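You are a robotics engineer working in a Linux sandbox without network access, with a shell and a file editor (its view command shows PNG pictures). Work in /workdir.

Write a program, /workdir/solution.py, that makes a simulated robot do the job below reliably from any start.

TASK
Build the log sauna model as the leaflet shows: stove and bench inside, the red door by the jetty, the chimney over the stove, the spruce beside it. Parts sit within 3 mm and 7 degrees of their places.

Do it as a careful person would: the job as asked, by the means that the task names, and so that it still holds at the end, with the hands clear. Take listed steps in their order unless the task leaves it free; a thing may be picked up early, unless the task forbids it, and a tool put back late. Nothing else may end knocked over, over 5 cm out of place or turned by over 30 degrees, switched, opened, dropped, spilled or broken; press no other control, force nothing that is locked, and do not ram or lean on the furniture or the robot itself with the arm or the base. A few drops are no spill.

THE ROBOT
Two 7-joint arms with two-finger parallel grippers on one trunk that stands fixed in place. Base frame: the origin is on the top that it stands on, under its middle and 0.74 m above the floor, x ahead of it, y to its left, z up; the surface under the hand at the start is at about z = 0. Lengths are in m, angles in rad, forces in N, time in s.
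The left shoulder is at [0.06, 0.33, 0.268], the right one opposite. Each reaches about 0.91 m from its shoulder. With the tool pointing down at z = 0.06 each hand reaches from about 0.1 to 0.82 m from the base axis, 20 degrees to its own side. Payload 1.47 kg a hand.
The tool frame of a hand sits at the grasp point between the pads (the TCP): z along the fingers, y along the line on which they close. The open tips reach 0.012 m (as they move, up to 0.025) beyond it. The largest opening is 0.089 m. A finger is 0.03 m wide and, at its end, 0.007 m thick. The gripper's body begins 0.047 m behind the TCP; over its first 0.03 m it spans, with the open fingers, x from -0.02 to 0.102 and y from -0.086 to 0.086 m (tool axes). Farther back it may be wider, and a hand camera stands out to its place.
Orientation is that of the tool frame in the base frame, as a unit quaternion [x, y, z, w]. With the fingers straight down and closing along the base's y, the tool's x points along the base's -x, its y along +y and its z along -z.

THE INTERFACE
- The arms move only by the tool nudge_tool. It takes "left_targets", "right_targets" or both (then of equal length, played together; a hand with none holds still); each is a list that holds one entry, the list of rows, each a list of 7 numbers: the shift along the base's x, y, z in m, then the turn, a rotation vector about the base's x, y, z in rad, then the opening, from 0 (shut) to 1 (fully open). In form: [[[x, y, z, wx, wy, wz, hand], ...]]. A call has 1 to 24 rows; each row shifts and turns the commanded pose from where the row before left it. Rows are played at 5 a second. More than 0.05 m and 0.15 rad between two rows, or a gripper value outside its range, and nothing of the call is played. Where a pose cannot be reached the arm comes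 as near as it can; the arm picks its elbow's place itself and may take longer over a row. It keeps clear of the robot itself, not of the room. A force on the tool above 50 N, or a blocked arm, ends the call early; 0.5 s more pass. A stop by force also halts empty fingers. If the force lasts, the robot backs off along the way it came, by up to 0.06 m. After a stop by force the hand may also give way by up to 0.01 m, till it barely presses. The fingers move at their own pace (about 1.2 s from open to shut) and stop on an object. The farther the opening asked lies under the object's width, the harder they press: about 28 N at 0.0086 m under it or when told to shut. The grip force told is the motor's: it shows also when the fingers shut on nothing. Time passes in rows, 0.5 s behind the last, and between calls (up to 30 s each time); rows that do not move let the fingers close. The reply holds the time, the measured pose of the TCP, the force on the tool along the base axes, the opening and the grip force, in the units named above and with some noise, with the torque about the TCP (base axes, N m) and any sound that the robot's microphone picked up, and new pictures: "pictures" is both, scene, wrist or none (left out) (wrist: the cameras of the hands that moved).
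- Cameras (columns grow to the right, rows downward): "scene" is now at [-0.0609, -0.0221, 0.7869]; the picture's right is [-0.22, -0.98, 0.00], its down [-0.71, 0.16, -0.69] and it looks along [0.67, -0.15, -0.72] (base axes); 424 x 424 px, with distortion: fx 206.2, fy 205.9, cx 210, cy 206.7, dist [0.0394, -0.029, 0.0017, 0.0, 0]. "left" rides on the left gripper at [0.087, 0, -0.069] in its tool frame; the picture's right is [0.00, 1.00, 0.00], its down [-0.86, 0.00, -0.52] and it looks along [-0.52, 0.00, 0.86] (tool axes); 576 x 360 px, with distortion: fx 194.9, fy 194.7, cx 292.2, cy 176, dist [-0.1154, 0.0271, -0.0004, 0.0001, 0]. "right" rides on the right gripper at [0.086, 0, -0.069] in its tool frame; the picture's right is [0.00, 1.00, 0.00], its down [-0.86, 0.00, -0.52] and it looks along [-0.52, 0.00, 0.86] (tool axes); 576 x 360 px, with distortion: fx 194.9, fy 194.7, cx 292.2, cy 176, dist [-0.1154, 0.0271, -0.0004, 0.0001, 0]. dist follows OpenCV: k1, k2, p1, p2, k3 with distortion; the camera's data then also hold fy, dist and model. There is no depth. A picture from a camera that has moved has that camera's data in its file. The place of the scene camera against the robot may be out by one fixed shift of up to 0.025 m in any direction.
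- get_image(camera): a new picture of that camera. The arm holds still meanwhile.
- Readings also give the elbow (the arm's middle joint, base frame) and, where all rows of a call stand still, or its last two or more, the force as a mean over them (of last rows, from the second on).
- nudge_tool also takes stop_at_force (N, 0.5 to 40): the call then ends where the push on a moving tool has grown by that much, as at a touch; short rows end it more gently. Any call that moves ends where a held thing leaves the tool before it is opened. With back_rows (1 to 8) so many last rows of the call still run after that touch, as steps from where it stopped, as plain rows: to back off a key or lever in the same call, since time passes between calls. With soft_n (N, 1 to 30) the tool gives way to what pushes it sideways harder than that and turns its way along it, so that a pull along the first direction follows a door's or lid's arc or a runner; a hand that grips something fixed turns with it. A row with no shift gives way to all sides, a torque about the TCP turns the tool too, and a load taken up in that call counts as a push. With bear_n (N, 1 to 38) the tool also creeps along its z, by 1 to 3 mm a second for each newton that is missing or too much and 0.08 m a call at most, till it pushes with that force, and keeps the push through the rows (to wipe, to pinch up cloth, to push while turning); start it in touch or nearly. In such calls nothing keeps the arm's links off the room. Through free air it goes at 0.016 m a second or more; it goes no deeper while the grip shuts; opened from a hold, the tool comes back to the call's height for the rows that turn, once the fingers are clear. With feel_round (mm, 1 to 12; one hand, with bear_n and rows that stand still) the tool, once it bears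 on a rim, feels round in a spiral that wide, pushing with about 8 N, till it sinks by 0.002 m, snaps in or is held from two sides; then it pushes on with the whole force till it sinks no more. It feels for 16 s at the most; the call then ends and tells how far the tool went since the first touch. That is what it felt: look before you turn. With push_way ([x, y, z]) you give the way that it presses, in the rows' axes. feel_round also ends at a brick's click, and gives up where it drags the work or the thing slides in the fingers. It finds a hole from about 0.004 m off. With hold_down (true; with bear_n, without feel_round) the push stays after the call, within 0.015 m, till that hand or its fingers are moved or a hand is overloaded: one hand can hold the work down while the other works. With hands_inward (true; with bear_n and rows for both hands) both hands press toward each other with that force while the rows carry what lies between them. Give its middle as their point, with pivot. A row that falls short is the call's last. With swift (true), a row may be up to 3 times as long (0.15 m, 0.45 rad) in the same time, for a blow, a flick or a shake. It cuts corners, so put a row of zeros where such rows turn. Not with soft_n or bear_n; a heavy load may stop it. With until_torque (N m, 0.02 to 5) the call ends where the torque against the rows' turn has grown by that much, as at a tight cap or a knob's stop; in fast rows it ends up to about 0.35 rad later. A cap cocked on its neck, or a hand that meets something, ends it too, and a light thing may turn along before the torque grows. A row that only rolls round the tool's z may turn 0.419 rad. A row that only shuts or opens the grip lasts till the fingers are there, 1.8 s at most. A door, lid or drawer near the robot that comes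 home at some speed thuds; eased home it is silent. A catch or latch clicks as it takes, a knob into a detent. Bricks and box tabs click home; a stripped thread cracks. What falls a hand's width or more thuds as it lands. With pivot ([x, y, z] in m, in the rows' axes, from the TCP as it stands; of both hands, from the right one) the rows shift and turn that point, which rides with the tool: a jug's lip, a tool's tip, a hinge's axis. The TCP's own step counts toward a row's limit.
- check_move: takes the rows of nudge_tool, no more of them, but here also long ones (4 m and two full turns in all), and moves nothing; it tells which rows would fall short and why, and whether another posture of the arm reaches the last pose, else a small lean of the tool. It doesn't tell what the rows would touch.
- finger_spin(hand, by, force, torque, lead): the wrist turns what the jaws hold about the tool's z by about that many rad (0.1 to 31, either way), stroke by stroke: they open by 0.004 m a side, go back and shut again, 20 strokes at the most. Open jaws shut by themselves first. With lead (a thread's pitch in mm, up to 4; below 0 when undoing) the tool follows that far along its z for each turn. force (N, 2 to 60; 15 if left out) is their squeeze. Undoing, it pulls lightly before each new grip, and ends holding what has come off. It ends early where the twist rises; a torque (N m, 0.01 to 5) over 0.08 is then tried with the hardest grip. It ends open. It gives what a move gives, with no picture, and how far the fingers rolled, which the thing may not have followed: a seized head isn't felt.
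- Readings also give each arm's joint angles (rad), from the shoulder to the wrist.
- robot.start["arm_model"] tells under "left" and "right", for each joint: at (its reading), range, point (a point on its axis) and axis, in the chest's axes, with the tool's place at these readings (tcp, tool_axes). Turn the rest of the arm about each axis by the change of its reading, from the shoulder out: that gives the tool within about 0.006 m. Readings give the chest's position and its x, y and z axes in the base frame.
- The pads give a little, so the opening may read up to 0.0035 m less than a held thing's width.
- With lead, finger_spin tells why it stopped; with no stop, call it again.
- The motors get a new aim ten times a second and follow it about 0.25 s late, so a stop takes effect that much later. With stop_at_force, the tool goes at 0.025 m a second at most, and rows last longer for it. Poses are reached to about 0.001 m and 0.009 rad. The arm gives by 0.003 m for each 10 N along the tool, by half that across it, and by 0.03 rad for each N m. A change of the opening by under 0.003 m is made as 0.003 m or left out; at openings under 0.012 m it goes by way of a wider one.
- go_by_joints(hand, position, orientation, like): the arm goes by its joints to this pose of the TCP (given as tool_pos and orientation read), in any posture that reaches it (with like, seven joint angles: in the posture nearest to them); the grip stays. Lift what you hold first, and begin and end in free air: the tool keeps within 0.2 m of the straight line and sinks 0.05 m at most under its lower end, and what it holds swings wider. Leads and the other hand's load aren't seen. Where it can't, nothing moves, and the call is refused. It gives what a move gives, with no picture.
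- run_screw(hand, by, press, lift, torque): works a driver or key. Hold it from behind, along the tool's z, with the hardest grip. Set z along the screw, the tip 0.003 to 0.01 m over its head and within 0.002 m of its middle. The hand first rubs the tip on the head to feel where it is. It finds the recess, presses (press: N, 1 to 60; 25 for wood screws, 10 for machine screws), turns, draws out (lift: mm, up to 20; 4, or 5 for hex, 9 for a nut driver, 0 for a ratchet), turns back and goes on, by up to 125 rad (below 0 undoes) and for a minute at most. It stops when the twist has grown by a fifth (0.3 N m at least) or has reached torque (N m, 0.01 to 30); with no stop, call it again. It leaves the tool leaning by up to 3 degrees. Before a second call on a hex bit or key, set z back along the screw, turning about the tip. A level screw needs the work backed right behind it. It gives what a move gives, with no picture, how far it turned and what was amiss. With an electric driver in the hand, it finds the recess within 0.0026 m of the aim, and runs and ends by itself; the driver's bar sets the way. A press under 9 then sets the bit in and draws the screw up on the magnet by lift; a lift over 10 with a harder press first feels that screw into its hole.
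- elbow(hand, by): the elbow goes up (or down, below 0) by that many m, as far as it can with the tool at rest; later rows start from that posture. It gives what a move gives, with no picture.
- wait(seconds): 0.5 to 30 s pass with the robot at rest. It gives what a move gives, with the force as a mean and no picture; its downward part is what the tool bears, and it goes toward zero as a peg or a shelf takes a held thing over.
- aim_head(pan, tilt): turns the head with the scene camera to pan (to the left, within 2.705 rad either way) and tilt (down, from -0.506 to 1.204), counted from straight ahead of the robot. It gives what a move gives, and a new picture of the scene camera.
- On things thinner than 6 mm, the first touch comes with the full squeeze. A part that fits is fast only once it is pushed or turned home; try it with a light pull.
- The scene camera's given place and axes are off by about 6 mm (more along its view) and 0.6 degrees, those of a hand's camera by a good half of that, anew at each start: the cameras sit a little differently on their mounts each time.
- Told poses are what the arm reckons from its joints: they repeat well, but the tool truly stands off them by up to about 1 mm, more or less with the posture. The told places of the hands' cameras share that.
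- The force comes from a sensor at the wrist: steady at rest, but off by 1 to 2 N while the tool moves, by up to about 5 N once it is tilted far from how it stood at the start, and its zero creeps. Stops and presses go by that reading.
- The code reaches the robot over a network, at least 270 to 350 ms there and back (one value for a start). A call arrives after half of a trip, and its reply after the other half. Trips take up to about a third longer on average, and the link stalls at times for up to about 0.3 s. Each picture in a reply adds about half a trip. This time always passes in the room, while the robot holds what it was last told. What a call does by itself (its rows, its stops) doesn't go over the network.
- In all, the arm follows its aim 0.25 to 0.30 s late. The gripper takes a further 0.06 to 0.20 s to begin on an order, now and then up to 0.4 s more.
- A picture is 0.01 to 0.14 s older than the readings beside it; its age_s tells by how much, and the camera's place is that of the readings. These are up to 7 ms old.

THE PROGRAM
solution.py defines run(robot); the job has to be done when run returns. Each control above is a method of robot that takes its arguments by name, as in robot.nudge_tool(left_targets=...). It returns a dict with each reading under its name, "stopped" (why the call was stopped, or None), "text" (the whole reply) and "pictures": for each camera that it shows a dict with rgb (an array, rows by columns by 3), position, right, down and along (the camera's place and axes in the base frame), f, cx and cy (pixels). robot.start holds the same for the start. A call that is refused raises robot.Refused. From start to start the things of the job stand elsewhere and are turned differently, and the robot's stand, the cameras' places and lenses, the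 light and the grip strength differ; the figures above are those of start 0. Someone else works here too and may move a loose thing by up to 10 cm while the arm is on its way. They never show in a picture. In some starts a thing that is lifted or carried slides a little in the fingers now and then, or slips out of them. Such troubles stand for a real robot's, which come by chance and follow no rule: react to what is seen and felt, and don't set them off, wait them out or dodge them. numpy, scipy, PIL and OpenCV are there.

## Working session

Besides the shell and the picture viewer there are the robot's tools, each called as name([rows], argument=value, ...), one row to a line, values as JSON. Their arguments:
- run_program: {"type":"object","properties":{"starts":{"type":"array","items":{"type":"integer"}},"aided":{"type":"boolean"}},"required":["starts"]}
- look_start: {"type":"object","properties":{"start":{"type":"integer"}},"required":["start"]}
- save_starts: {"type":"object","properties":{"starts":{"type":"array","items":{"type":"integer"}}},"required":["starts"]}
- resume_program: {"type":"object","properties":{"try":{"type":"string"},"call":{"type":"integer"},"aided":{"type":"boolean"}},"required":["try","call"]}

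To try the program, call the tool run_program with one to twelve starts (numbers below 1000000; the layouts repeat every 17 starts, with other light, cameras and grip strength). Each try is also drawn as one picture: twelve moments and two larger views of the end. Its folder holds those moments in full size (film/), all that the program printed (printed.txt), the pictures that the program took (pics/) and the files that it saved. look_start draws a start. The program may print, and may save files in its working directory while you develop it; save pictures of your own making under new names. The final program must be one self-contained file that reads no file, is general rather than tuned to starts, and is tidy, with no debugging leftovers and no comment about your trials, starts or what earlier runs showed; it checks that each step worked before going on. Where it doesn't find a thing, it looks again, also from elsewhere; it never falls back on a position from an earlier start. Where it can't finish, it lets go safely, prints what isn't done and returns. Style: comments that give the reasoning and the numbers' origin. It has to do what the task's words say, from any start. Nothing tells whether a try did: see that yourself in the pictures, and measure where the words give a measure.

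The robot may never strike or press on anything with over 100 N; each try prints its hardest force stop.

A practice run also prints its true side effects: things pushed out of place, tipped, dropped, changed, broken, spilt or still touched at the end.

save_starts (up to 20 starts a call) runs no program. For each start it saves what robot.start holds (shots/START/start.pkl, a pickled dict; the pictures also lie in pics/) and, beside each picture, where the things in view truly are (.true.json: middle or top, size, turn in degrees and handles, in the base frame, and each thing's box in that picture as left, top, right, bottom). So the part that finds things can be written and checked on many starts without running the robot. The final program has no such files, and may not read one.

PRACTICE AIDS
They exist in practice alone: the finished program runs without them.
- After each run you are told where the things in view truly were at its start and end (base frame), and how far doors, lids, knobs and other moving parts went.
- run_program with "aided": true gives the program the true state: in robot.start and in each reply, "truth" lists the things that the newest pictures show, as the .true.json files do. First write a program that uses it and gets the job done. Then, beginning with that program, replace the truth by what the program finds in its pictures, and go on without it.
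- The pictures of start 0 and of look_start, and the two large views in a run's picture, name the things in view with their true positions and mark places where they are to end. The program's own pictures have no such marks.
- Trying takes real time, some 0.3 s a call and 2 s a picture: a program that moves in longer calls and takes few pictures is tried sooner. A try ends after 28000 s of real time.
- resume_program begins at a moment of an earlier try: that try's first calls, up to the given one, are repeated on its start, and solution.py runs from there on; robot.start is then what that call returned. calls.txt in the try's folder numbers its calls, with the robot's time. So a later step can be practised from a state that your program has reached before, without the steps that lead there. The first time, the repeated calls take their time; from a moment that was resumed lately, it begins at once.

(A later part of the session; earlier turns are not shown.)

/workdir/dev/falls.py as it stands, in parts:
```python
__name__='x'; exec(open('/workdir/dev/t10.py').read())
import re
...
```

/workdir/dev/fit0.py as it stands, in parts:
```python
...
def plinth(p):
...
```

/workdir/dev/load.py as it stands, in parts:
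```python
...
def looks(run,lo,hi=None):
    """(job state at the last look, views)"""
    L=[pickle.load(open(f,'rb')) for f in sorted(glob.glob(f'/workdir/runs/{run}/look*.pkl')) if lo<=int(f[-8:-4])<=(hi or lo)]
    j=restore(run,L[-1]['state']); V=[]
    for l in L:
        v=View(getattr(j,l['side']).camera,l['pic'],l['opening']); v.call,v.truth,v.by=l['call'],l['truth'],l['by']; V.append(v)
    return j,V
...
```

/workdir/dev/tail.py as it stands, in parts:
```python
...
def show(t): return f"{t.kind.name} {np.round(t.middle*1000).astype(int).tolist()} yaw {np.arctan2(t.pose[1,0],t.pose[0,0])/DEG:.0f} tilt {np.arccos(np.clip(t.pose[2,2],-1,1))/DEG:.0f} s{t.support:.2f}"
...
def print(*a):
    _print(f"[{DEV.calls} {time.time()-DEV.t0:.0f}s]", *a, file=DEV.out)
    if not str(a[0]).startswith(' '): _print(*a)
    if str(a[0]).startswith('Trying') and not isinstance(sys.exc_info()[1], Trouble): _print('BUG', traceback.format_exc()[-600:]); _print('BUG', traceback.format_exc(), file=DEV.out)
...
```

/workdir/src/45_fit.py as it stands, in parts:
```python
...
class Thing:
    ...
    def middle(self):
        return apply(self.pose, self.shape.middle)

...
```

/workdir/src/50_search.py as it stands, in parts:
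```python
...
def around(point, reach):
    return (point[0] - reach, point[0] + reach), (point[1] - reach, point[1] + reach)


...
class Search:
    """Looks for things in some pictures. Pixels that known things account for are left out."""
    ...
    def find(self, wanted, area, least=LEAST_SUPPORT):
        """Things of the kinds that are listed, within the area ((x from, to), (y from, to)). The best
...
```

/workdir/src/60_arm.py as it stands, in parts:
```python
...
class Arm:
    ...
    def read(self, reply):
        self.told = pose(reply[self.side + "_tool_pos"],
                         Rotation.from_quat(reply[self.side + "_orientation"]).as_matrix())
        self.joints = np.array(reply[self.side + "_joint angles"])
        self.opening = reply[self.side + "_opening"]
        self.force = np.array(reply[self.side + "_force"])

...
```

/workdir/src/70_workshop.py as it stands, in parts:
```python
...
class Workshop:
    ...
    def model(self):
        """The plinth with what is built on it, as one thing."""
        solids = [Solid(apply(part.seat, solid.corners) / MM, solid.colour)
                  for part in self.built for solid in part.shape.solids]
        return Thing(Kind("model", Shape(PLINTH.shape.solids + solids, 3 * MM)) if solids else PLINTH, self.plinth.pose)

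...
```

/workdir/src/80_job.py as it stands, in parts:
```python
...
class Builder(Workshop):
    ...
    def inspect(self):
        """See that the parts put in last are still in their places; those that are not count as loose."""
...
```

```bash
cd /workdir && cat mk.sh; cat src/40_camera.py src/45_fit.py
```

```text
#!/bin/bash
# mk.sh [extra files]: concatenate the sources (and dev tails) into solution.py
cd /workdir; cat src/*.py "$@" > solution.py; python3 -m py_compile solution.py && wc -l solution.py
# ---------------------------------------------------------------------------
# Pictures
# ---------------------------------------------------------------------------

# Colours as measured on the parts against the table's white: ln(red / green), ln(green / blue) and the
# mean ln of the three, then their spreads. Shade changes the last one most.
COLOURS = {
    "wood": ((0.27, 0.4, -0.8), (0.08, 0.11, 0.55)), "pale": ((0.14, 0.23, -0.2), (0.05, 0.07, 0.35)),
    "brick": ((0.56, 0.2, -1.2), (0.15, 0.12, 0.4)), "red": ((0.5, 0.0, -1.0), (0.15, 0.1, 0.4)),
    "grass": ((-0.18, 0.4, -0.7), (0.07, 0.12, 0.4)), "fir": ((-0.28, 0.25, -1.15), (0.1, 0.1, 0.35)),
    "water": ((-0.31, -0.17, -0.3), (0.1, 0.07, 0.3)), "slate": ((0.0, -0.04, -1.25), (0.05, 0.05, 0.23)),
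    "iron": ((0.0, -0.01, -1.35), (0.06, 0.06, 0.28)), "stone": ((0.02, 0.01, -0.28), (0.04, 0.04, 0.16)),
    "bark": ((0.3, 0.3, -1.2), (0.2, 0.2, 0.5)), "glass": ((0.1, 0.15, -0.7), (0.2, 0.3, 0.6)),
    "white": ((0.01, 0.02, -0.05), (0.04, 0.05, 0.2)),
}


class Camera:
    """A hand camera's lens, and how it truly sits on its mount (found by calibration)."""

    def __init__(self, picture):
        self.height, self.width = picture["rgb"].shape[:2]
        self.focal = np.array([picture["f"], picture["fy"]])
        self.centre = np.array([picture["cx"], picture["cy"]])
        self.distortion = np.array(picture["dist"], float)
        self.correction = np.eye(4)
        self.white = None

    def balance(self, view):
        """Take the white from a wide picture of the table, which is the brightest large thing in it."""
        pixels = view.rgb[view.open_pixels]
        least = pixels.min(1)
        self.white = np.median(pixels[least > np.percentile(least, 75)], 0)

    def project(self, points):
        """Pixels of points in the camera's frame; what lies beside or behind it lands off the picture."""
        k1, k2, p1, p2, _ = self.distortion.tolist()
        (fx, fy), (cx, cy) = self.focal.tolist(), self.centre.tolist()
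        depth = np.maximum(points[..., 2], 1e-4)
        x, y = (points[..., 0] / depth).clip(-2.5, 2.5), (points[..., 1] / depth).clip(-2.5, 2.5)
        r2 = x * x + y * y
        scale = 1 + r2 * (k1 + k2 * r2) + 2 * p1 * y + 2 * p2 * x
        return np.stack([(x * scale + p2 * r2) * fx + cx, (y * scale + p1 * r2) * fy + cy], -1)

    def rays(self):
        """The line of sight of every pixel."""
        pixels = np.stack(np.meshgrid(np.arange(self.width), np.arange(self.height)), -1).astype(float)
        matrix = np.c_[np.diag([*self.focal, 0])[:, :2], [*self.centre, 1]]
        flat = cv2.undistortPointsIter(pixels.reshape(-1, 1, 2), matrix, self.distortion, None, None, (3, 40, 1e-4))
        return unit(np.dstack([flat.reshape(pixels.shape), np.ones(pixels.shape[:2])]))

    def past_the_hand(self, opening_mm, correction):
        """The pixels that look past the hand itself, less a rim of 3 pixels."""
        eye = inverse(CAMERA_MOUNT @ np.frombuffer(correction).reshape(4, 4))
        hand = np.zeros((self.height, self.width), np.uint8)
        for solid in hand_shape(opening_mm * MM).solids:
            points = apply(eye, solid.corners)
            if solid.colour in ("pad", "finger"):
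                cv2.fillConvexPoly(hand, cv2.convexHull(np.rint(self.project(points)).astype(np.int32)), 1)
        # The front edge of the gripper's body cuts off the foot of the picture.
        hand[int(self.project(apply(eye, [0.026, 0, -0.046]))[1]):] = 1
        return cv2.erode(1 - hand, np.ones((7, 7)), borderValue=0) > 0


class View:
    """One picture of a hand camera."""

    def __init__(self, camera, picture, opening):
        self.camera, self.opening = camera, opening
        self.rgb = picture["rgb"].astype(np.float32)
        axes = np.transpose([picture["right"], picture["down"], picture["along"]])
        self.told = pose(picture["position"], Rotation.from_matrix(axes).as_matrix())
        # The camera's told place agrees with the pictures better than the tool's told place does.
        self.tool = self.told @ inverse(CAMERA_MOUNT)

    @property
    def pose(self):
        return self.told @ self.camera.correction

    def project(self, points):
        back = inverse(self.pose).astype(points.dtype)
        return self.camera.project(apply(back, points.reshape(-1, 3)).reshape(points.shape))

    def read(self, image, pixels, layer=0):
        """An image's values at the nearest pixels; beyond the picture, those of its border."""
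        column = (pixels[..., 0] + 0.5).clip(0, self.camera.width - 1).astype(int)
        row = (pixels[..., 1] + 0.5).clip(0, self.camera.height - 1).astype(int)
        return image.ravel()[(layer * self.camera.height + row) * self.camera.width + column]

    @functools.lru_cache(maxsize=60)
    def likeness(self, colour):
        """How like that colour each pixel is: near 1 within one spread, a half at two.
        Of the colours that are not listed it is only known that they are not white."""
        if colour not in COLOURS:
            return 1 - self.likeness("white")
        red, green, blue = cv2.split(np.log(cv2.GaussianBlur(self.rgb, (0, 0), 0.6) / self.camera.white + 0.03))
        measures = red - green, green - blue, (red + green + blue) / 3
        off = sum(((measure - usual) / spread) ** 2 for measure, usual, spread in zip(measures, *COLOURS[colour]))
        return 1 / (1 + (off / 4) ** 2)

    def edge_nearness(self):
        """For eight directions: 255 on the picture's edges that run that way, fading over 4 pixels."""
        smooth = cv2.GaussianBlur(np.log(self.rgb + 12), (0, 0), 0.9)
        slopes = np.stack([cv2.Sobel(smooth, -1, 1, 0), cv2.Sobel(smooth, -1, 0, 1)], -1)
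        slope = np.take_along_axis(slopes, length(slopes).argmax(2)[..., None, None], 2)[:, :, 0]
        on_edge = cv2.Canny(*cv2.split((100 * slope).astype(np.int16)), 15, 30, L2gradient=True) > 0
        maps = []
        for angle in np.arange(8) * np.pi / 8:
            along = np.abs(unit(slope) @ [np.cos(angle), np.sin(angle)]) < np.sin(20 * DEG)
            away = cv2.distanceTransform(1 - (on_edge & along).astype(np.uint8), cv2.DIST_L2, 3)
            maps.append(255 * np.maximum(1 - away / 4, 0))
        return np.array(maps, np.uint8)

    @property
    def open_pixels(self):
        return self.camera.past_the_hand(round(self.opening / MM), self.camera.correction.round(4).tobytes())


# ---------------------------------------------------------------------------
# Exact poses from edges
# ---------------------------------------------------------------------------

class Thing:
    """Something on the table, or in a hand: its pose is then in that hand's tool frame."""

    def __init__(self, kind, place, held=False):
        self.kind, self.pose, self.held = kind, place, held
        self.support = 0.0      # how well the pictures speak for this pose
        self.examined = 0       # how often close pictures from three sides have been taken of it
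        self.redness = 0.0      # of a log's middle

    @property
    def shape(self):
        return self.kind.shape

    @property
    def middle(self):
        return apply(self.pose, self.shape.middle)

    def is_under(self, points):
        return (np.abs(apply(inverse(self.pose), points)) < self.shape.high)[..., :2].all(-1)

    def frame(self, view):
        """From the frame that the pose is given in to the camera's."""
        return inverse(view.pose) @ view.tool if self.held else inverse(view.pose)

    def seen_from(self, view):
        return self.frame(view) @ self.pose


def unhidden(view, points, things):
    """Which of the points (camera frame) are in the picture and behind neither the hand nor these things."""
    seen = view.read(view.open_pixels, view.camera.project(points))
    for thing in things:
        if seen.any():
            back = inverse(thing.seen_from(view))
            seen[seen] = ~thing.shape.hides(apply(back, points[seen]), back[:3, 3])
    return seen


def facing(edges, eye):
    """Which edge points show from the eye (or from a stack of eyes), if nothing stands in front of them."""
    front1, front2 = (eye @ normal.T > (edges.point * normal).sum(1) for normal in (edges.n1, edges.n2))
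    return edges.sharp & (front1 | front2) | edges.convex & (front1 != front2)


def visible_edges(view, thing, others):
    """Numbers of the thing's edge points that should show in the picture."""
    edges, place = thing.shape.edges, thing.seen_from(view)
    chosen = np.flatnonzero(facing(edges, inverse(place)[:3, 3]))
    points = apply(place, edges.point[chosen] + 0.15 * MM * edges.outward[chosen])
    return chosen[unhidden(view, points, [thing] + [other for other in others if other is not thing])]


def nearest_edges(view, pixels, normals, reach):
    """How far along each normal the picture has an edge (the strongest near one), and a weight for it."""
    steps = np.arange(-reach - 1, reach + 1.01, 0.25)
    profile = 0
    for aside in (-1, 0, 1):
        where = pixels[:, None] + steps[:, None] * normals[:, None] + aside * (normals[:, None, ::-1] * [1, -1])
        profile = profile + cv2.remap(view.rgb, where.astype(np.float32), None, cv2.INTER_CUBIC) / 3
    slope, steps = length(profile[:, 6:] - profile[:, :-6]), steps[4:-4]
    before, here, after = slope[:, :-2], slope[:, 1:-1], slope[:, 2:]
    merit = here * ((here >= after) & (here > before)) * np.exp(-(steps / reach) ** 2)
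    best = np.arange(len(merit)), merit.argmax(1)
    between = 0.125 * (before - after)[best] / np.minimum((before - 2 * here + after)[best], -1e-6)
    # Grain and noise make slopes of up to about 6 grey levels.
    weight = np.clip((here[best] - 6) / 25, 0, 1) * (merit[best] > 0)
    return steps[best[1]] + np.clip(between, -0.25, 0.25), weight


def refine(doubts, views, others=(), camera=None, reaches=(4, 3, 2, 1.5, 1.5)):
    """Move things till their edges lie on those of the pictures (Gauss-Newton, from wide to narrow).

    doubts maps each thing to how far its present pose may be out (a twist's six standard deviations;
    None holds it fast). With camera, that camera's place on its mount is fitted too.
    Returns, for each thing, the share of its visible edges that the pictures bear out."""
    things = list(doubts)
    start = [thing.pose for thing in things]
    # The mount is stated to be off by a few mm and tenths of a degree.
    spread = [np.full(6, 1e-7) if d is None else d for d in doubts.values()] + [[5 * MM] * 3 + [0.01] * 3]
    stiffness = 1 / np.concatenate(spread) ** 2
    others = things + [other for other in others if other not in doubts]
    for count, reach in enumerate(reaches):
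        if count in (0, len(reaches) - 2):
            pairs = [(k, view, visible_edges(view, thing, others)) for k, thing in enumerate(things) for view in views]
        away = [twist_between(before, thing.pose) for before, thing in zip(start, things)]
        away.append(twist_between(np.eye(4), camera.correction) if camera else np.zeros(6))
        normal, right = np.diag(stiffness), -stiffness * np.concatenate(away)
        agreed, shown = np.zeros(len(things)), np.zeros(len(things))
        for k, view, chosen in pairs:
            if len(chosen) < 5:
                continue
            thing, project = things[k], view.camera.project
            place = thing.seen_from(view)
            points = apply(place, thing.shape.edges.point[chosen])
            pixels = project(points)
            gradient = (project(points[:, None] + 1e-5 * np.eye(3)) - pixels[:, None]) / 1e-5
            tangents = np.einsum("ni,nij->nj", thing.shape.edges.along[chosen] @ place[:3, :3].T, gradient)
            normals = unit(tangents[:, ::-1] * [1, -1])
            offset, weight = nearest_edges(view, pixels, normals, reach)
            agreed[k] += (np.minimum(3 * weight, 1) * (np.abs(offset) < 1)).sum()
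            shown[k] += len(chosen)
            # Points nearer than 2 pixels to each other tell no more than one would.
            weight *= np.minimum(length(tangents) * thing.shape.spacing / 2, 1) / (1 + (3 * offset / reach) ** 2)
            pull = np.einsum("nij,nj->ni", gradient, normals)
            turned = thing.frame(view)[:3, :3]
            jacobian = np.c_[pull @ turned, np.cross(points - place[:3, 3], pull) @ turned,
                             -pull, np.cross(pull, points)]
            jacobian[:, 6:] *= view.camera is camera
            unknowns = np.r_[6 * k:6 * k + 6, -6:0]
            normal[np.ix_(unknowns, unknowns)] += jacobian.T @ (jacobian * weight[:, None])
            right[unknowns] += jacobian.T @ (offset * weight)
        *steps, mount_step = np.linalg.solve(normal, right).reshape(-1, 6)
        for thing, step in zip(things, steps):
            thing.pose = twisted(thing.pose, step)
        if camera:
            camera.correction = camera.correction @ twisted(np.eye(4), mount_step)
    return dict(zip(things, agreed / np.maximum(shown, 1)))


def best_fit(thing, starts, doubts, views, others=(), handicaps=0.0):
    """Fit a thing from several poses, since an edge is easily taken for its neighbour. The fit that
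    is borne out best, less its handicap, is kept; its share of edges borne out is returned."""
    fits, others = [Thing(thing.kind, start, thing.held) for start in starts], [t for t in others if t is not thing]
    agreed = np.array([refine({fit: doubts}, views, others, reaches=(2.5, 2, 1.5, 1.5))[fit] for fit in fits])
    best = np.argmax(agreed - handicaps)
    thing.pose = fits[best].pose
    return agreed[best]


def turn_right_way_round(part, views, others):
    """Turn a lying block end for end if it then accounts for clearly more of the pictures' edges. Their
    number counts here, not their share: a block whose top is taken to face away has few edges to get wrong."""
    middle, merits = pose(part.shape.middle), {}
    for place in (part.pose, twisted(part.pose @ middle, [0, 0, 0, 0, 0, np.pi]) @ inverse(middle)):
        fit = Thing(part.kind, place)
        starts = shifted(place, np.outer((0, -4 * MM, 4 * MM), place[:3, 2]))
        agreed = best_fit(fit, starts, doubt(1.5, 0.5, 0.5, 3), views, others)
        merits[fit] = (agreed - 0.5) * sum(len(visible_edges(view, fit, others)) for view in views)
    (_, as_it_is), (turned, end_for_end) = merits.items()
    if end_for_end > 1.1 * max(as_it_is, 0) + 3:
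        part.pose = turned.pose


def edge_match(thing, places, views):
    """How near the pictures' edges would lie to the thing's own in each of these poses (up to 1)."""
    edges = thing.shape.edges
    some = np.linspace(0, len(edges.point) - 1, 150 if edges.sharp.mean() > 0.5 else 300).astype(int)
    edges = SimpleNamespace(**{name: column[some] for name, column in vars(edges).items()})
    total, count = 0, 1e-9
    for view in views:
        seen = thing.frame(view) @ places
        pixels, onward = (view.camera.project(apply(seen, edges.point + step * edges.along).astype(np.float32))
                          for step in (0, MM))
        shown = facing(edges, inverse(seen)[:, :3, 3]) & view.read(view.open_pixels, pixels)
        layer = np.rint(np.arctan2(*(onward - pixels).T[::-1]).T * 8 / np.pi).astype(int) % 8
        total, count = total + (view.read(view.edge_nearness, pixels, layer) * shown).sum(1) / 255, count + shown.sum(1)
    return total / count


def doubt(across, up, lean, yaw):
    """Standard deviations of a pose, in mm and degrees."""
    return np.array([across * MM, across * MM, up * MM, lean * DEG, lean * DEG, yaw * DEG])
```

```bash
cd /workdir && cat src/55_plan.py
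```

```text
# ---------------------------------------------------------------------------
# Grips, and chains of them that take a part from where it lies to its place
# ---------------------------------------------------------------------------

# Ways to come at a part or to leave it: the play of each jaw and the room outside it (mm), and a cost.
JAW_PLAYS = ((7, 4, 0.0), (4, 3, 0.6), (2.5, 2, 1.5), (1.5, 1, 4.0))
# A plan that is under way is not given up for the last millimetre: the hand stops at a touch.
LAST_PLAYS = (*JAW_PLAYS, (1.5, 0, 8.0))
HANDOVER_PLAY = 6 * MM
LEAFLET_OFF = pose(-0.07 * Z)       # from the grip on the leaflet to where the hand is clear of it
HOVER = 0.045           # the hand stops this far above a grip or a place, to look
# Costs count a slant of 40 degrees as 1. On that scale:
REGRIP_COST, HANDOVER_COST, LEAFLET_COST = 6.0, 12.0, 8.0


class Grips(SimpleNamespace):
    """A table of grips on a part: the tool's pose in the part's frame, the width between the jaws,
    a cost, and a number shared by the grips that come from one direction to one stretch of the part."""

    def __getitem__(self, chosen):
        return Grips(**{name: column[chosen] for name, column in vars(self).items()})

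    def best_by_direction(self, costs, count):
        order = np.lexsort((costs, self.direction))
        rank = np.arange(len(order)) - np.searchsorted(self.direction[order], self.direction[order])
        return order[(rank < count) & np.isfinite(costs[order])]


@functools.cache
def all_grips(kind):
    shape, rows = kind.shape, []
    steps = np.arange(-shape.radius, shape.radius, MM)
    for number, axis in enumerate(kind.grip_axes):
        start = -Z if abs(axis[2]) < 0.5 else X
        cells = shape.middle + np.reshape(steps[:, None, None] * start + steps[:, None] * np.cross(axis, start), (-1, 3))
        enter, leave = shape.crossings(cells, np.tile(axis, (len(cells), 1)))
        hit = enter < leave
        near, far = np.where(hit, enter, np.inf).min(1), np.where(hit, leave, -np.inf).max(1)
        cells, near, far = cells[hit.any(1)] - shape.middle, near[hit.any(1)], far[hit.any(1)]
        for step in range(24):
            way = turn(*axis * step * 15 * DEG) @ start
            side = np.cross(axis, way)
            x, z = cells @ side, cells @ way
            for aside in np.arange(-4, 5) * (10 * MM if np.ptp(x) > 0.06 else 5 * MM):
                lane, wider_lane = np.abs(x - aside) < 16 * MM, np.abs(x - aside) < 18 * MM
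                for tip in (z[lane].min() + np.array([6, 9, 12, 16, 21, 28, 36, 45]) * MM if lane.any() else ()):
                    between, about = lane & (z < tip), wider_lane & (z < tip + 2 * MM)
                    low, high = near[between].min(), far[between].max()
                    # The jaws must meet faces or ridges. On a slope they would squeeze the part out.
                    if max(low - near[about].min(), far[about].max() - high) > 0.4 * MM or tip > z[lane].max() + 3 * MM:
                        continue
                    touched = between & (z > tip - 38 * MM) & (near < low + 0.6 * MM) & (far > high - 0.6 * MM)
                    if touched.sum() < 12 or high - low > 0.06:
                        continue
                    lever = length(cells[touched].mean(0) * [1, 1, 0.5])
                    cost = 30 / np.sqrt(touched.sum() + 20) + (lever / 0.03) ** 2 + abs(aside) / 0.05
                    tcp = shape.middle + aside * side + (low + high) / 2 * axis + (tip - fingertip(high - low)) * way
                    stretch = 1 + np.sign(aside) * (abs(aside) > 0.025)
                    rows += [(pose(tcp, np.transpose([flip * side, flip * axis, way])), high - low, cost,
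                              int(150 * number + 6 * step + 2 * stretch + (flip > 0))) for flip in (1, -1)]
    return Grips(**dict(zip(("tool", "width", "cost", "direction"), map(np.array, zip(*rows)))))


@functools.lru_cache(maxsize=40)
def own_relief(kind, up):
    """The part alone, with this direction of it upward and its middle at the origin, and its pose there."""
    place = pose(rotation=turn_onto(up, UP)) @ pose(-kind.shape.middle)
    return Relief([Thing(kind, place)], around((0, 0), 0.14), floor=-1.0), place


def room_for_hand(kind, grips, place, relief, plays_to_try=JAW_PLAYS):
    """For grips on a part in this pose: the cost of the widest play that the
    surroundings and the part itself leave the jaws (inf: none), and that play."""
    own, own_place = own_relief(kind, tuple(place[2, :3].round(2)))
    costs, plays = np.full(len(grips.tool), np.inf), np.zeros(len(grips.tool))
    tools, own_tools = ((T @ grips.tool).astype(np.float32) for T in (place, own_place))
    widths = np.round(grips.width / MM) * MM
    # Slanted by more than 70 degrees, the hand's body meets the table before the fingers get anywhere.
    worth_trying = tools[:, 2, 2] < -np.cos(70 * DEG)
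    for width in np.unique(widths[worth_trying]):
        for play, room, cost in plays_to_try:
            left = np.flatnonzero(worth_trying & (widths == width) & np.isinf(costs))
            opening = width + 2 * play * MM
            pads, rest = hand_points(opening)
            # The tips come forward as the jaws close.
            over_ground = 2 * MM + max(fingertip(width) - fingertip(opening), 0)
            for frames, ground, points, margin, least in (
                    (tools, relief, pads, room, over_ground), (own_tools, own, pads, int(play > 3), 0),
                    (tools, relief, rest, room + 3, 5 * MM), (own_tools, own, rest, 3, 2 * MM)):
                left = left[ground.headroom(apply(frames[left], points), margin) > (least if room else least / 3)]
            # A part that sits a little askew in the fingers swings the hand's body out by much more.
            cramped = relief.headroom(apply(tools[left], rest), 13) < 12 * MM
            costs[left], plays[left] = cost + 1.5 * cramped, play * MM
    return costs, plays


def posture_costs(chain, tools, relief):
    """How awkward it is for an arm to come down onto these poses (inf: it cannot)."""
    costs = np.full(len(tools), np.inf)
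    near = np.flatnonzero(length(apply(tools, [[0, 0, -0.22]])[:, 0] - chain.shoulder) < 0.78)
    if len(near):
        joints, reaches = chain.solve(tools[near])
        near, joints = near[reaches], joints[reaches]
    if len(near):
        above, reaches = chain.solve(shifted(tools[near], HOVER * UP), joints)
        clear = relief.arm_headroom(chain, joints)
        to_ends = np.minimum(joints - chain.low, chain.high - joints)
        slant = np.arccos(np.clip(-tools[near, 2, 2], -1, 1))
        cost = ((slant / (40 * DEG)) ** 2 + (np.maximum(1 - to_ends / 0.3, 0) ** 2).sum(1)
                + np.maximum(1 - clear / 0.02, 0) * 3 + np.maximum(np.abs(above - joints).max(1) - 0.25, 0) * 5)
        # A wrist that is bent back has to pass through its straight posture to get there.
        cost += 2 * np.clip((0.45 - joints[:, 5]) / 0.6, 0, 1)
        costs[near] = np.where(reaches & (clear > 0), cost + chain.distrust(joints), np.inf)
    return costs


def access_costs(kind, grips, places, relief, arms):
    """What it costs to take a part from each pose, or to leave it there: by pose, arm and grip."""
    costs = np.full((len(places), len(arms), len(grips.tool)), np.inf, np.float32)
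    room = np.array([room_for_hand(kind, grips, place, relief)[0] for place in places]).reshape(costs.shape[::2])
    where, which = np.nonzero(np.isfinite(room))
    for k, arm in enumerate(arms):
        for some in np.array_split(np.arange(len(where)), len(where) // 2000 + 1):
            i, j = where[some], which[some]
            costs[i, k, j] = room[i, j] + arm.reluctance + posture_costs(arm.chain, places[i] @ grips.tool[j], relief)
    return costs


def cheapest(costs):
    return np.unravel_index(costs.argmin(), costs.shape)


def resting_poses(kind, relief, arms):
    """Poses in which a part may be set down on the way: on roomy, flat spots within easy reach."""
    pitch = 4 * MM
    spots = np.dstack(np.meshgrid(np.arange(0.34, 0.85, pitch), np.arange(-1.0, 0.9, pitch)))
    ground = relief.under(spots, 2)
    flat = (cv2.dilate(ground, None) - cv2.erode(ground, None) < MM) & (np.abs(ground - TRAY_HEIGHT / 2) < 6 * MM)
    room = cv2.distanceTransform(flat.astype(np.uint8), cv2.DIST_L2, 5) * pitch
    # The arms are most agile about 0.52 m from their shoulders.
    strains = [np.abs(length(spots - arm.chain.shoulder[:2]) - 0.52) for arm in arms]
    poses = []
    for strain in strains + [np.max(strains, 0)]:
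        best = cheapest(np.where(room > 0.025, 0.3 * strain - np.minimum(room, 0.08), np.inf))
        room[length(spots - spots[best]) < 0.05] = 0
        for down in kind.downs:
            poses.extend(kind.resting(down, *spots[best], np.arange(12) * 30 * DEG, ground[best]))
    points = apply(np.array(poses), kind.shape.skin(8 * MM))
    level = relief.under(points, 7).max(1) - relief.under(points).min(1) < MM
    return np.array(poses)[level]


def room_between_hands(first, second):
    """How near two hands with these grips get to each other, as the one comes and the other goes."""
    room = np.inf
    for holder, mover in ((first, second), (second, first)):
        points = np.vstack(hand_points(mover.width + 2 * HANDOVER_PLAY))[::3]
        points = np.vstack([points - back * Z for back in (0, 0.015, 0.03)])
        room = min(room, hand_shape(holder.width).depths(apply(inverse(holder.tool) @ mover.tool, points)).min())
    return room


def meeting_pose(arms, grips, relief):
    """The part's pose in the air in which two arms hold it best with these grips, and its cost."""
    random = np.random.default_rng(0)
    places = pose(random.uniform([0.42, -0.15, 0.2], [0.6, 0.15, 0.3], (4000, 3)), Rotation.random(4000, 0).as_matrix())
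    tools = [places @ grip.tool for grip in grips]
    # Each hand comes from its own side and rather from above.
    inward = (tools[0] - tools[1])[:, :3, 2] @ unit(arms[1].chain.shoulder - arms[0].chain.shoulder)
    fit = (inward > 0.9) & (np.maximum(tools[0][:, 2, 2], tools[1][:, 2, 2]) < -0.2)
    costs = np.where(fit, 0, np.inf)
    for arm, tool, grip in zip(arms, tools, grips):
        for back in (0, 0.1):
            fit = np.isfinite(costs)
            stand = tool[fit] @ pose(-back * Z)
            room = relief.headroom(apply(stand, hand_points(grip.width)[1]), 20)
            costs[fit] += np.where(room > 0.03, posture_costs(arm.chain, stand, relief) / 2, np.inf)
    return places[costs.argmin()], costs.min()


class Move(SimpleNamespace):
    """The next move of a part: an arm takes it (in this frame, one of its symmetries) with a grip,
    perhaps hands it over, and sets it down in a pose, which is final or not. The cost is that of the whole way."""
    handover = drag = None


def plan_direct(part, grips, goals, to_goals, relief, arms):
    totals = access_costs(part.kind, grips, part.pose[None], relief, arms) + grips.cost + to_goals
    goal, arm, grip = best = cheapest(totals)
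    return Move(cost=totals[best], part=part, frame=np.eye(4), arm=arms[arm], grip=grips[grip],
                place=goals[goal], final=True)


def plan_detour(part, grips, goals, to_goals, relief, arms):
    """The best way with up to three stops, or with a handover, to turn the part over or to change arms."""
    kind = part.kind
    from_here = access_costs(kind, grips, part.pose @ kind.symmetries, relief, arms)
    chosen = np.unique(np.concatenate([grips.best_by_direction(grips.cost + costs, 2)
                                       for costs in (0, *from_here.min(0), *to_goals.min(0))]))
    grips, from_here = grips[chosen], from_here[..., chosen]
    rests = resting_poses(kind, relief, arms)
    places = np.concatenate([goals, rests])
    access = np.concatenate([to_goals[..., chosen], access_costs(kind, grips, rests, relief, arms)])
    # Backward from the goal: the cost of finishing from each pose, and from each grip.
    from_place = np.where(np.arange(len(places)) < len(goals), 0, np.inf)
    for _ in range(4):
        onward = access + from_place[:, None, None]
        from_place[len(goals):] = REGRIP_COST + (access + grips.cost + onward.min(0)).min((1, 2))[len(goals):]
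    taking, finishing = from_here.min(0) + grips.cost, onward.min(0)

    def move(cost, first, last):
        place = onward[:, last[0], last[1]].argmin()
        return Move(cost=cost, part=part, frame=kind.symmetries[from_here[:, first[0], first[1]].argmin()],
                    arm=arms[first[0]], grip=grips[first[1]], place=places[place], final=place < len(goals))

    best = move((taking + finishing).min(), *[cheapest(taking + finishing)] * 2)
    # The hands' bodies need the two grips to come from well apart.
    apart = grips.tool[:, :3, 2] @ grips.tool[:, :3, 2].T < np.cos(75 * DEG)
    for giver, taker in itertools.permutations(range(2)):
        totals = np.where(apart, HANDOVER_COST + taking[giver][:, None] + grips.cost + finishing[taker], np.inf)
        for first, second in zip(*np.unravel_index(np.argsort(totals, None)[:1500], totals.shape)):
            if totals[first, second] > best.cost - 1.5 or np.isinf(totals[first, second]):
                break
            room = room_between_hands(grips[first], grips[second])
            total = totals[first, second] + (max(0.015 - room, 0) / 0.005) ** 2
            if room > 4 * MM and total < best.cost - 1.5:
                meeting, cost = meeting_pose((arms[giver], arms[taker]), (grips[first], grips[second]), relief)
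                if total + cost / 2 < best.cost:
                    best = move(total + cost / 2, (giver, first), (taker, second))
                    best.handover = SimpleNamespace(arm=arms[taker], grip=grips[second], place=meeting)
    return best


def pressing_pose(part, places, relief, arms):
    """The cost, the arm and the tool's pose (in the part's frame) for a shut hand to press on
    the part's top, near its centre of weight, and to stay on it through these poses of the part."""
    alone, centre = Relief([part]), apply(part.pose, part.shape.balance)
    spots = centre + MM * np.array([(0, 0, 0)] + [(*p, 0) for r in (5, 9) for p in circle(r, 8)])
    spots[:, 2] = alone.under(spots)
    spots = spots[spots[:, 2] > spots[:, 2].max() - MM]
    spot, yaw, pitch = (grid.ravel() for grid in np.meshgrid(
        np.arange(len(spots)), np.arange(24) * 15 * DEG, np.arange(-6, 7) * 10 * DEG))
    # A slanted hand bears on an edge of its tips.
    tools = hand_pose(spots[spot], yaw, pitch) @ pose(np.outer(np.sign(pitch), 0.016 * X) - fingertip(0) * Z)
    tools, choices = inverse(part.pose) @ tools, []
    for arm in arms:
        costs = arm.reluctance + length((spots[spot] - centre)[:, :2]) / (5 * MM)
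        for place in places:
            left = np.flatnonzero(np.isfinite(costs))
            pads, rest = (apply(place @ tools[left], points) for points in hand_points(0))
            clear = (relief.headroom(pads, 3) > 2 * MM) & (relief.headroom(rest, 6) > 6 * MM)
            costs[left] += np.where(clear, posture_costs(arm.chain, place @ tools[left], relief), np.inf) / len(places)
        choices.append((costs.min(), arm, tools[costs.argmin()]))
    return min(choices, key=lambda choice: choice[0])


def plan_drag(part, relief, arms):
    """A way over level ground to where the jaws can get at a part that lies hemmed in or too far out."""
    kind, middle = part.kind, pose(part.middle)
    steps = np.stack(np.meshgrid(np.arange(-25, 26), np.arange(-25, 26), np.arange(-7, 8), indexing="ij"), -1)
    twists = np.zeros((steps[..., 0].size, 6))
    twists[:, [0, 1, 5]] = steps.reshape(-1, 3) * [8 * MM, 8 * MM, 9 * DEG]
    places = (twisted(middle, twists) @ inverse(middle) @ part.pose).reshape(*steps.shape[:3], 4, 4)
    # The part may brush past things: its outline is taken 3 mm smaller. Its middle has to stay borne.
    points = part.shape.core(3 * MM)
    ground = relief.under(part.middle[None])[0]
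    free = np.array([relief.under(apply(row, points)).max(-1) < ground + 5 * MM for row in places])
    free &= relief.under(apply(places, 0.7 * (points[::10] - part.shape.middle) + part.shape.middle)).min(-1) > ground - MM
    here = (steps == 0).all(-1)
    distance = np.where(here, 0, np.inf)
    for _ in range(45):
        distance = np.where(free | here, np.minimum(distance, minimum_filter(distance, 3) + 1), np.inf)
    cells = np.random.default_rng(0).permutation(np.argwhere(np.isfinite(distance)))[:150]
    grips = all_grips(kind)
    grips = grips[np.isfinite(room_for_hand(kind, grips, part.pose, Relief([], floor=ground))[0])]
    grips = grips[grips.best_by_direction(grips.cost, 3)]
    access = access_costs(kind, grips, places[tuple(cells.T)], relief, arms).min(1) + grips.cost
    # The place is to allow several good grips, not just one.
    costs = np.sort(access, 1)[:, :8].mean(1) + 0.15 * distance[tuple(cells.T)]
    for k in np.argsort(costs)[:min(np.isfinite(costs).sum(), 20)]:
        way = [cells[k]]
        while distance[tuple(way[0])]:
            before = np.argwhere((np.abs(steps - steps[tuple(way[0])]).max(-1) == 1) & (distance < distance[tuple(way[0])]))
            way.insert(0, before[length(steps[tuple(before.T)]).argmin()])
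        way = places[tuple(np.transpose(way))]
        cost, arm, tool = pressing_pose(part, way[np.linspace(0, len(way) - 1, 4).astype(int)], relief, arms)
        if np.isfinite(cost):
            return Move(cost=cost + costs[k], part=part, arm=arm, drag=SimpleNamespace(tool=tool, way=way))
    return Move(cost=np.inf)


def plan(parts, goal, relief_without, arms, whim=0.0):
    """The next move that brings one of these like parts to the goal at the least cost (inf: there is none).
    The grips' costs are changed at random by up to whim, so that a grip that has failed gives way to another."""
    kind = parts[0].kind
    goals, grips = goal @ kind.symmetries, all_grips(kind)[:]
    grips.cost = grips.cost + np.random.default_rng(int(10 * whim)).uniform(0, whim, 2000)[grips.direction]
    to_goals = access_costs(kind, grips, goals, relief_without(*parts), arms)
    best = Move(cost=np.inf)
    for planner, good_enough in ((plan_direct, 4.0), (plan_detour, 4.0 + REGRIP_COST)):
        for part in parts:
            if best.cost > good_enough + whim:
                best = min(best, planner(part, grips, goals, to_goals, relief_without(part), arms), key=lambda m: m.cost)
    return best


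def way_aside(leaflet, relief, arm):
    """Poses that take the leaflet out from under the right upper arm, which cannot sink past its top edge to reach far
    things (None: this arm cannot do it). It is swung back about its left end, away from the parts, and pushed right."""
    end = apply(leaflet.pose, [0, 0.211, 0])
    swung = pose(end, turn(z=-10 * DEG)) @ pose([0, -0.211, 0])
    # Its left corner keeps just behind the line on which it stood, where no part can lie.
    along = turn(z=-3 * DEG) @ leaflet.pose[:3, 1]
    # With that corner at y = -0.525 it is well clear of the right arm, and the left arm is near the end of its reach.
    for y in (-0.525, -0.5, -0.475):
        way = np.array([leaflet.pose, swung, shifted(swung, min(y - end[1], 0) * along)])
        # The grip has to have some ease in hand, since the leaflet must also be got back.
        if leaflet_grip(way, relief, arm)[0] < 8:
            return way


def leaflet_grip(way, relief, arm):
    """The cost, the tool's pose (in the leaflet's frame) and the first posture for holding its left edge through
    these poses. The hand lies about level, camera down, with its wrist bent away from the right shoulder."""
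    up_slope, dip, swivel = (grid.ravel() for grid in np.meshgrid((0.14, 0.16, 0.18, 0.2), (0, 0.08, 0.16), (0.35, 0.7)))
    tools = LEAFLET_FACE @ pose(np.outer(up_slope, Z) + [-0.002, 0.211, 0], turn(x=dip) @ np.transpose([-Z, X, -Y]))
    joints = np.tile([0.9, 0.9, 0, 1.5, 2.3, 0.8, -0.3], (len(tools), 1))
    joints[:, 2], costs, postures = swivel, 0, []
    for stands in (way[0] @ tools @ LEAFLET_OFF, *(way[:, None] @ tools), way[-1] @ tools @ LEAFLET_OFF):
        joints, reaches = arm.chain.solve(stands, joints)
        room = np.minimum(relief.headroom(apply(stands, np.vstack(hand_points(0.05))), 6), relief.arm_headroom(arm.chain, joints))
        # A wrist or an elbow that stands straight cannot follow rows in all directions.
        cost = 0.3 / np.abs(joints[:, 5]) + 0.02 / room + 30 * np.maximum(0.8 - joints[:, 3], 0) + arm.chain.distrust(joints)
        costs = costs + np.where(reaches & (room > 0), cost, np.inf)
        postures.append(joints)
    return costs.min(), tools[costs.argmin()], postures[0][[costs.argmin()]]
```

```bash
cd /workdir && grep -n "DROP\|Trying\|== step 15\|plinth " runs/027_start54/log.txt | tail -32 | cut -c1-170; awk 'length>125' src/*.py | grep -v DEBUG | wc -l;  awk 'length>120' src/*.py | grep -v DEBUG | wc -l; sed -n 1,60p dev/t10.py
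```

```text
465:[292 1025s]    plinth 0.97 [ 0.1 -0.3  0.  -0.  -0.  -0.1]
510:[321 1109s]    plinth 0.95 [ 2.2  1.4  0.   0.   0.  -0.3]
542:[343 1164s]    plinth 0.95 [ 0.3  0.   0.  -0.  -0.   0.1]
584:[372 1235s] Trying again, since the fingers did not get hold of the long log.
607:[387 1273s]    plinth 0.95 [-0.2  0.3 -0.   0.  -0.  -0.6]
642:[411 1327s]    plinth 0.93 [-2.2 -1.2  0.   0.  -0.   0.2]
671:[431 1370s] DROP 9 short log [ 49. -38.   0.] 118
674:[433 1374s] Trying again, since the short log has slipped out of the fingers.
695:[444 1408s]    plinth 0.96 [ 0.1 -0.5  0.  -0.  -0.   0.7]
719:[457 1433s]    plinth 0.95 [-0.5  0.  -0.   0.  -0.   0.4]
728:[463 1448s]    plinth 0.95 [ 0.1  0.2 -0.   0.  -0.   0.4]
760:[485 1502s]    plinth 0.96 [ 0.7  0.2 -0.   0.  -0.  -2.8]
791:[506 1558s]    plinth 0.98 [-0.4 -0.1 -0.   0.   0.   1.4]
822:[527 1607s]    plinth 0.97 [ 0.2 -0.3 -0.   0.   0.   0.3]
853:[548 1661s]    plinth 0.97 [-0.3  0.8  0.  -0.  -0.   1.8]
884:[570 1711s] DROP 14 roof [3. 0. 0.] 182
887:[572 1714s] Trying again, since the roof has slipped out of the fingers.
973:[626 1856s]    plinth 0.5 [ 2.4  0.8  0.  -0.  -0.  -0.9]
996:[641 2022s] Trying again, since the plinth is not to be seen.
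998:[641 2022s] Trying again, since no roof is to be seen.
1067:[684 2159s] Trying again, since no roof is to be seen.
1090:[698 2346s] Trying again, since the plinth is not to be seen.
1113:[712 2546s] Trying again, since the plinth is not to be seen.
1136:[726 2739s] Trying again, since the plinth is not to be seen.
1159:[740 2923s] Trying again, since the plinth is not to be seen.
1182:[754 3117s] Trying again, since the plinth is not to be seen.
1205:[768 3311s] Trying again, since the plinth is not to be seen.
1228:[782 3500s] Trying again, since the plinth is not to be seen.
1251:[796 3689s] Trying again, since the plinth is not to be seen.
1274:[810 3875s] Trying again, since the plinth is not to be seen.
1297:[824 4048s] Trying again, since the plinth is not to be seen.
1320:[838 4208s] Trying again, since the plinth is not to be seen.
10
30
exec(open('/workdir/dev/load.py').read())
KINDS={k.name:k for k in list(NAMES.values())+[LEAFLET,*TRAYS]}
def world(s):
    th,c=pickle.load(open(f'/workdir/dev/world{s}.pkl','rb'))
    table=Thing(Kind("table", Shape([Solid(c/MM,'white')]), [], [-Z]), np.eye(4))
    out=[]
    for n,p,su in th:
        t=Thing(KINDS[n],p); t.support=su; out.append(t)
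    return table,out
if __name__=='__main__':
  for s in map(int,sys.argv[1:]):
    st,cams,vs,P=balanced(s); tb,th=world(s); y=P.middle[1]
    S=Search(vs,[tb]+[t for t in th if t.kind is not STOVE]); t0=time.time()
    f=S.find([STOVE],((0.29,0.76),(y-0.6,y+0.48)))
    tr=[(t['centre'],t['yaw'],t['tilt']) for t in st['truth'] if 'stove' in t['name']]
    print(s,[(round(t.support,2),show(t)) for t in f],tr,round(time.time()-t0),flush=True)
    pickle.dump(([(t.kind.name,t.pose,getattr(t,'support',1)) for t in S.known if t is not tb],tb.shape.corners),open(f'/workdir/dev/world{s}.pkl','wb'))
```

```bash
cd /workdir && export OMP_NUM_THREADS=1 && cat > dev/t9.py <<'EOF'
__name__='x'; exec(open('/workdir/dev/t10.py').read())
j,V=looks('027_start54',627,641)
print([(v.call,v.by) for v in V], show(j.plinth), len(j.built))
kind=j.model().kind
t0=time.time()
f=Search(V).find([kind],around(j.plinth.middle,0.01),0.0); print([(show(t)) for t in f], time.time()-t0)
f=Search(V).find([kind],((0.35, 0.7), (-0.8, 0.6)),0.0); print([(show(t)) for t in f], time.time()-t0)
for d in ((0.0,0.25),(0.0,-0.25),(0.06,0.06),(0.03,0)):
    f=Search(V).find([kind],around(j.plinth.middle[:2]+d,0.01),0.0); print(d,[(show(t)) for t in f], time.time()-t0)
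EOF
python dev/t9.py; awk 'length>120 {print FILENAME":"FNR": "$0}' src/*.py | grep -v DEBUG
```

```text
[(631, 'look_down'), (633, 'look_down'), (635, 'look_down'), (639, 'look_down'), (641, 'look_down')] plinth [535, -151, 15] yaw 4 tilt 0 14
['model [536, -153, 57] yaw 4 tilt 0'] 39.88020920753479
['model [536, -153, 57] yaw 4 tilt 0'] 74.12381601333618
(0.0, 0.25) ['model [545, 92, 57] yaw 111 tilt 0'] 101.20232772827148
(0.0, -0.25) ['model [528, -358, 57] yaw -104 tilt 0'] 125.69273447990417
(0.06, 0.06) ['model [585, -126, 57] yaw 91 tilt 0'] 155.86981415748596
(0.03, 0) ['model [536, -152, 57] yaw 3 tilt 0'] 187.49161982536316
src/20_parts.py:166: CHIMNEY = Kind("chimney", chimney_shape(), QUARTER_TURNS, [-Z, (1, 0, -0.027), Z], [X, Y, Z], clarity=0.8, sharpness=0.9)
src/30_reach.py:96:         frames = ((points[:, origin], self.sense * axes[:, along], axes[:, hinge], link) for origin, along, hinge, link in LINKS)
src/50_search.py:121:         """The pixels that speak for or against a thing. The plinth hides nothing, so where its colour differs it does."""
src/50_search.py:217:         worth = np.array([(view.read(view.open_pixels, view.project(points)) / length(points - view.pose[:3, 3]) ** 2).sum()
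src/50_search.py:227:             zones = ((outline & view.open_pixels, np.where(self.telling(view, likeness), likeness, 0.3 + in_front * (likeness - 0.3))),
src/50_search.py:265:             supports |= self.candidates(thing.kind, around(thing.middle, 10 * MM), 3 if len(thing.kind.downs) < 4 else 1)
src/50_search.py:293:                 if thing.kind in wanted and all(other.shape.depths(apply(inverse(other.pose), thing.middle)).min() > 5 * MM
src/50_search.py:309:         _, patches, stats, _ = cv2.connectedComponentsWithStats(cv2.morphologyEx(white, cv2.MORPH_OPEN, np.ones((4, 4))))
src/55_plan.py:35:         cells = shape.middle + np.reshape(steps[:, None, None] * start + steps[:, None] * np.cross(axis, start), (-1, 3))
src/55_plan.py:268:     free &= relief.under(apply(places, 0.7 * (points[::10] - part.shape.middle) + part.shape.middle)).min(-1) > ground - MM
src/55_plan.py:283:             before = np.argwhere((np.abs(steps - steps[tuple(way[0])]).max(-1) == 1) & (distance < distance[tuple(way[0])]))
src/55_plan.py:303:                 best = min(best, planner(part, grips, goals, to_goals, relief_without(part), arms), key=lambda m: m.cost)
src/55_plan.py:325:     up_slope, dip, swivel = (grid.ravel() for grid in np.meshgrid((0.14, 0.16, 0.18, 0.2), (0, 0.08, 0.16), (0.35, 0.7)))
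src/55_plan.py:331:         room = np.minimum(relief.headroom(apply(stands, np.vstack(hand_points(0.05))), 6), relief.arm_headroom(arm.chain, joints))
src/55_plan.py:333:         cost = 0.3 / np.abs(joints[:, 5]) + 0.02 / room + 30 * np.maximum(0.8 - joints[:, 3], 0) + arm.chain.distrust(joints)
src/60_arm.py:128:         """How low these poses may lie on a way. All round 20 mm are kept, since the robot's own path differs a little."""
src/60_arm.py:155:                     if (relief.arm_headroom(self.chain, way).min() > min(start_room, 0) - 5 * MM and way[:, 3].min() > 0.85
src/60_arm.py:182:                 if distances.max() < 0.09 and (angles.max() < 0.08 or not self.load) and max(cut[0] + 0.1 * cut[1]) < 0.012:
src/70_workshop.py:170:         trays = search.find([NARROW_TRAY], ((0.42, 0.65), (y, y + 0.45))) + search.find([WIDE_TRAY], ((0.42, 0.65), (y - 0.5, y)))
src/70_workshop.py:202:         for group, least in (([ROOF], LEAST_SUPPORT), ([LONG_LOG], 0.6), ([LONG_LOG, GABLE, SHORT_LOG, BENCH], LEAST_SUPPORT),
src/70_workshop.py:219:         seats = [self.plinth.pose @ STEPS[step][1] @ part.kind.symmetries for step in self.steps_open() if KIT[step] is part.kind]
src/70_workshop.py:221:         return [seat for seat in itertools.chain(*seats) if np.less(gap(seat @ middle, part.pose @ middle), (0.01, 0.3)).all()]
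src/70_workshop.py:228:             part.support = best_fit(part, [before, *seats], doubt(1, 0.5, 1, 2), views, self.things) - 0.3 * part.kind.sharpness
src/80_job.py:23:     """Turn a held spruce about its trunk so that its foot matches the picture; the round crown tells nothing of that."""
src/80_job.py:26:     agreed = np.array([refine({foot: doubt(0.3, 0.3, 0.1, 0.1)}, [view], [crown], reaches=(1.5, 1.5))[foot] for foot in feet])
src/80_job.py:43:     agreed = best_fit(part, shifted(before, slides), doubts, [view], handicaps=0.04 * slides.any(1) + 3 * length(slides))
src/80_job.py:45:         angles, shifts = (grid.ravel() for grid in np.meshgrid(np.array([0, -3, 3, -6, 6, -10, 10, -15, 15]) * DEG, (0, -2, 2)))
src/80_job.py:197:             agreed = best_fit(plinth, [plinth.pose, pushed.pose], doubt(1.5, 0.001, 0.01, 0.5), views, others, [0, 0.05])
src/80_job.py:234:             sure = short < 1.8 * MM or part.kind in SOCKETED or not final or np.isclose(shorts, short, atol=0.4 * MM).any()
src/80_job.py:329:                 return self.unload(arm, self.plinth.pose @ seat if self.troubles % 2 and arm.load.kind is kind else None)
```

```bash
cd /workdir && export OMP_NUM_THREADS=1 && cat > dev/t9.py <<'EOF'
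__name__='x'; exec(open('/workdir/dev/t10.py').read())
j,V=looks('027_start54',627,641)
kind=j.model().kind
t0=time.time()
for d in ((0,0),(0.0,0.25),(0.06,0.06)):
    f=Search(V).find([kind],around(j.plinth.middle[:2]+d,0.01),0.0); print(d,[(show(t),round(t.support,2)) for t in f], round(time.time()-t0))
EOF
python dev/t9.py
```

```text
(0, 0) [('model [536, -153, 57] yaw 4 tilt 0', np.float64(0.16))] 36
(0.0, 0.25) [('model [545, 92, 57] yaw 111 tilt 0', np.float64(0.01))] 62
(0.06, 0.06) [('model [585, -126, 57] yaw 91 tilt 0', np.float64(0.03))] 91
```

```bash
cd /workdir && rm -rf dev/src_027 && cp -r src dev/src_027 && cat > /tmp/e.py <<'EOF'
exec(open('/workdir/dev/ed.py').read())
S='/workdir/src/'
import inspect
print(inspect.signature(sub))
EOF
cat dev/ed.py
```

```text
def sub(f,a,b):
    f='/workdir/src/'+f; s=open(f).read(); assert s.count(a)==1,(f,a,s.count(a)); open(f,'w').write(s.replace(a,b))
def between(f,a,b,new):
    f='/workdir/src/'+f; s=open(f).read(); assert s.count(a)==1,(f,a,s.count(a)); i=s.index(a); j=s.index(b,i+1) if b else len(s); open(f,'w').write(s[:i]+new+s[j:])
```

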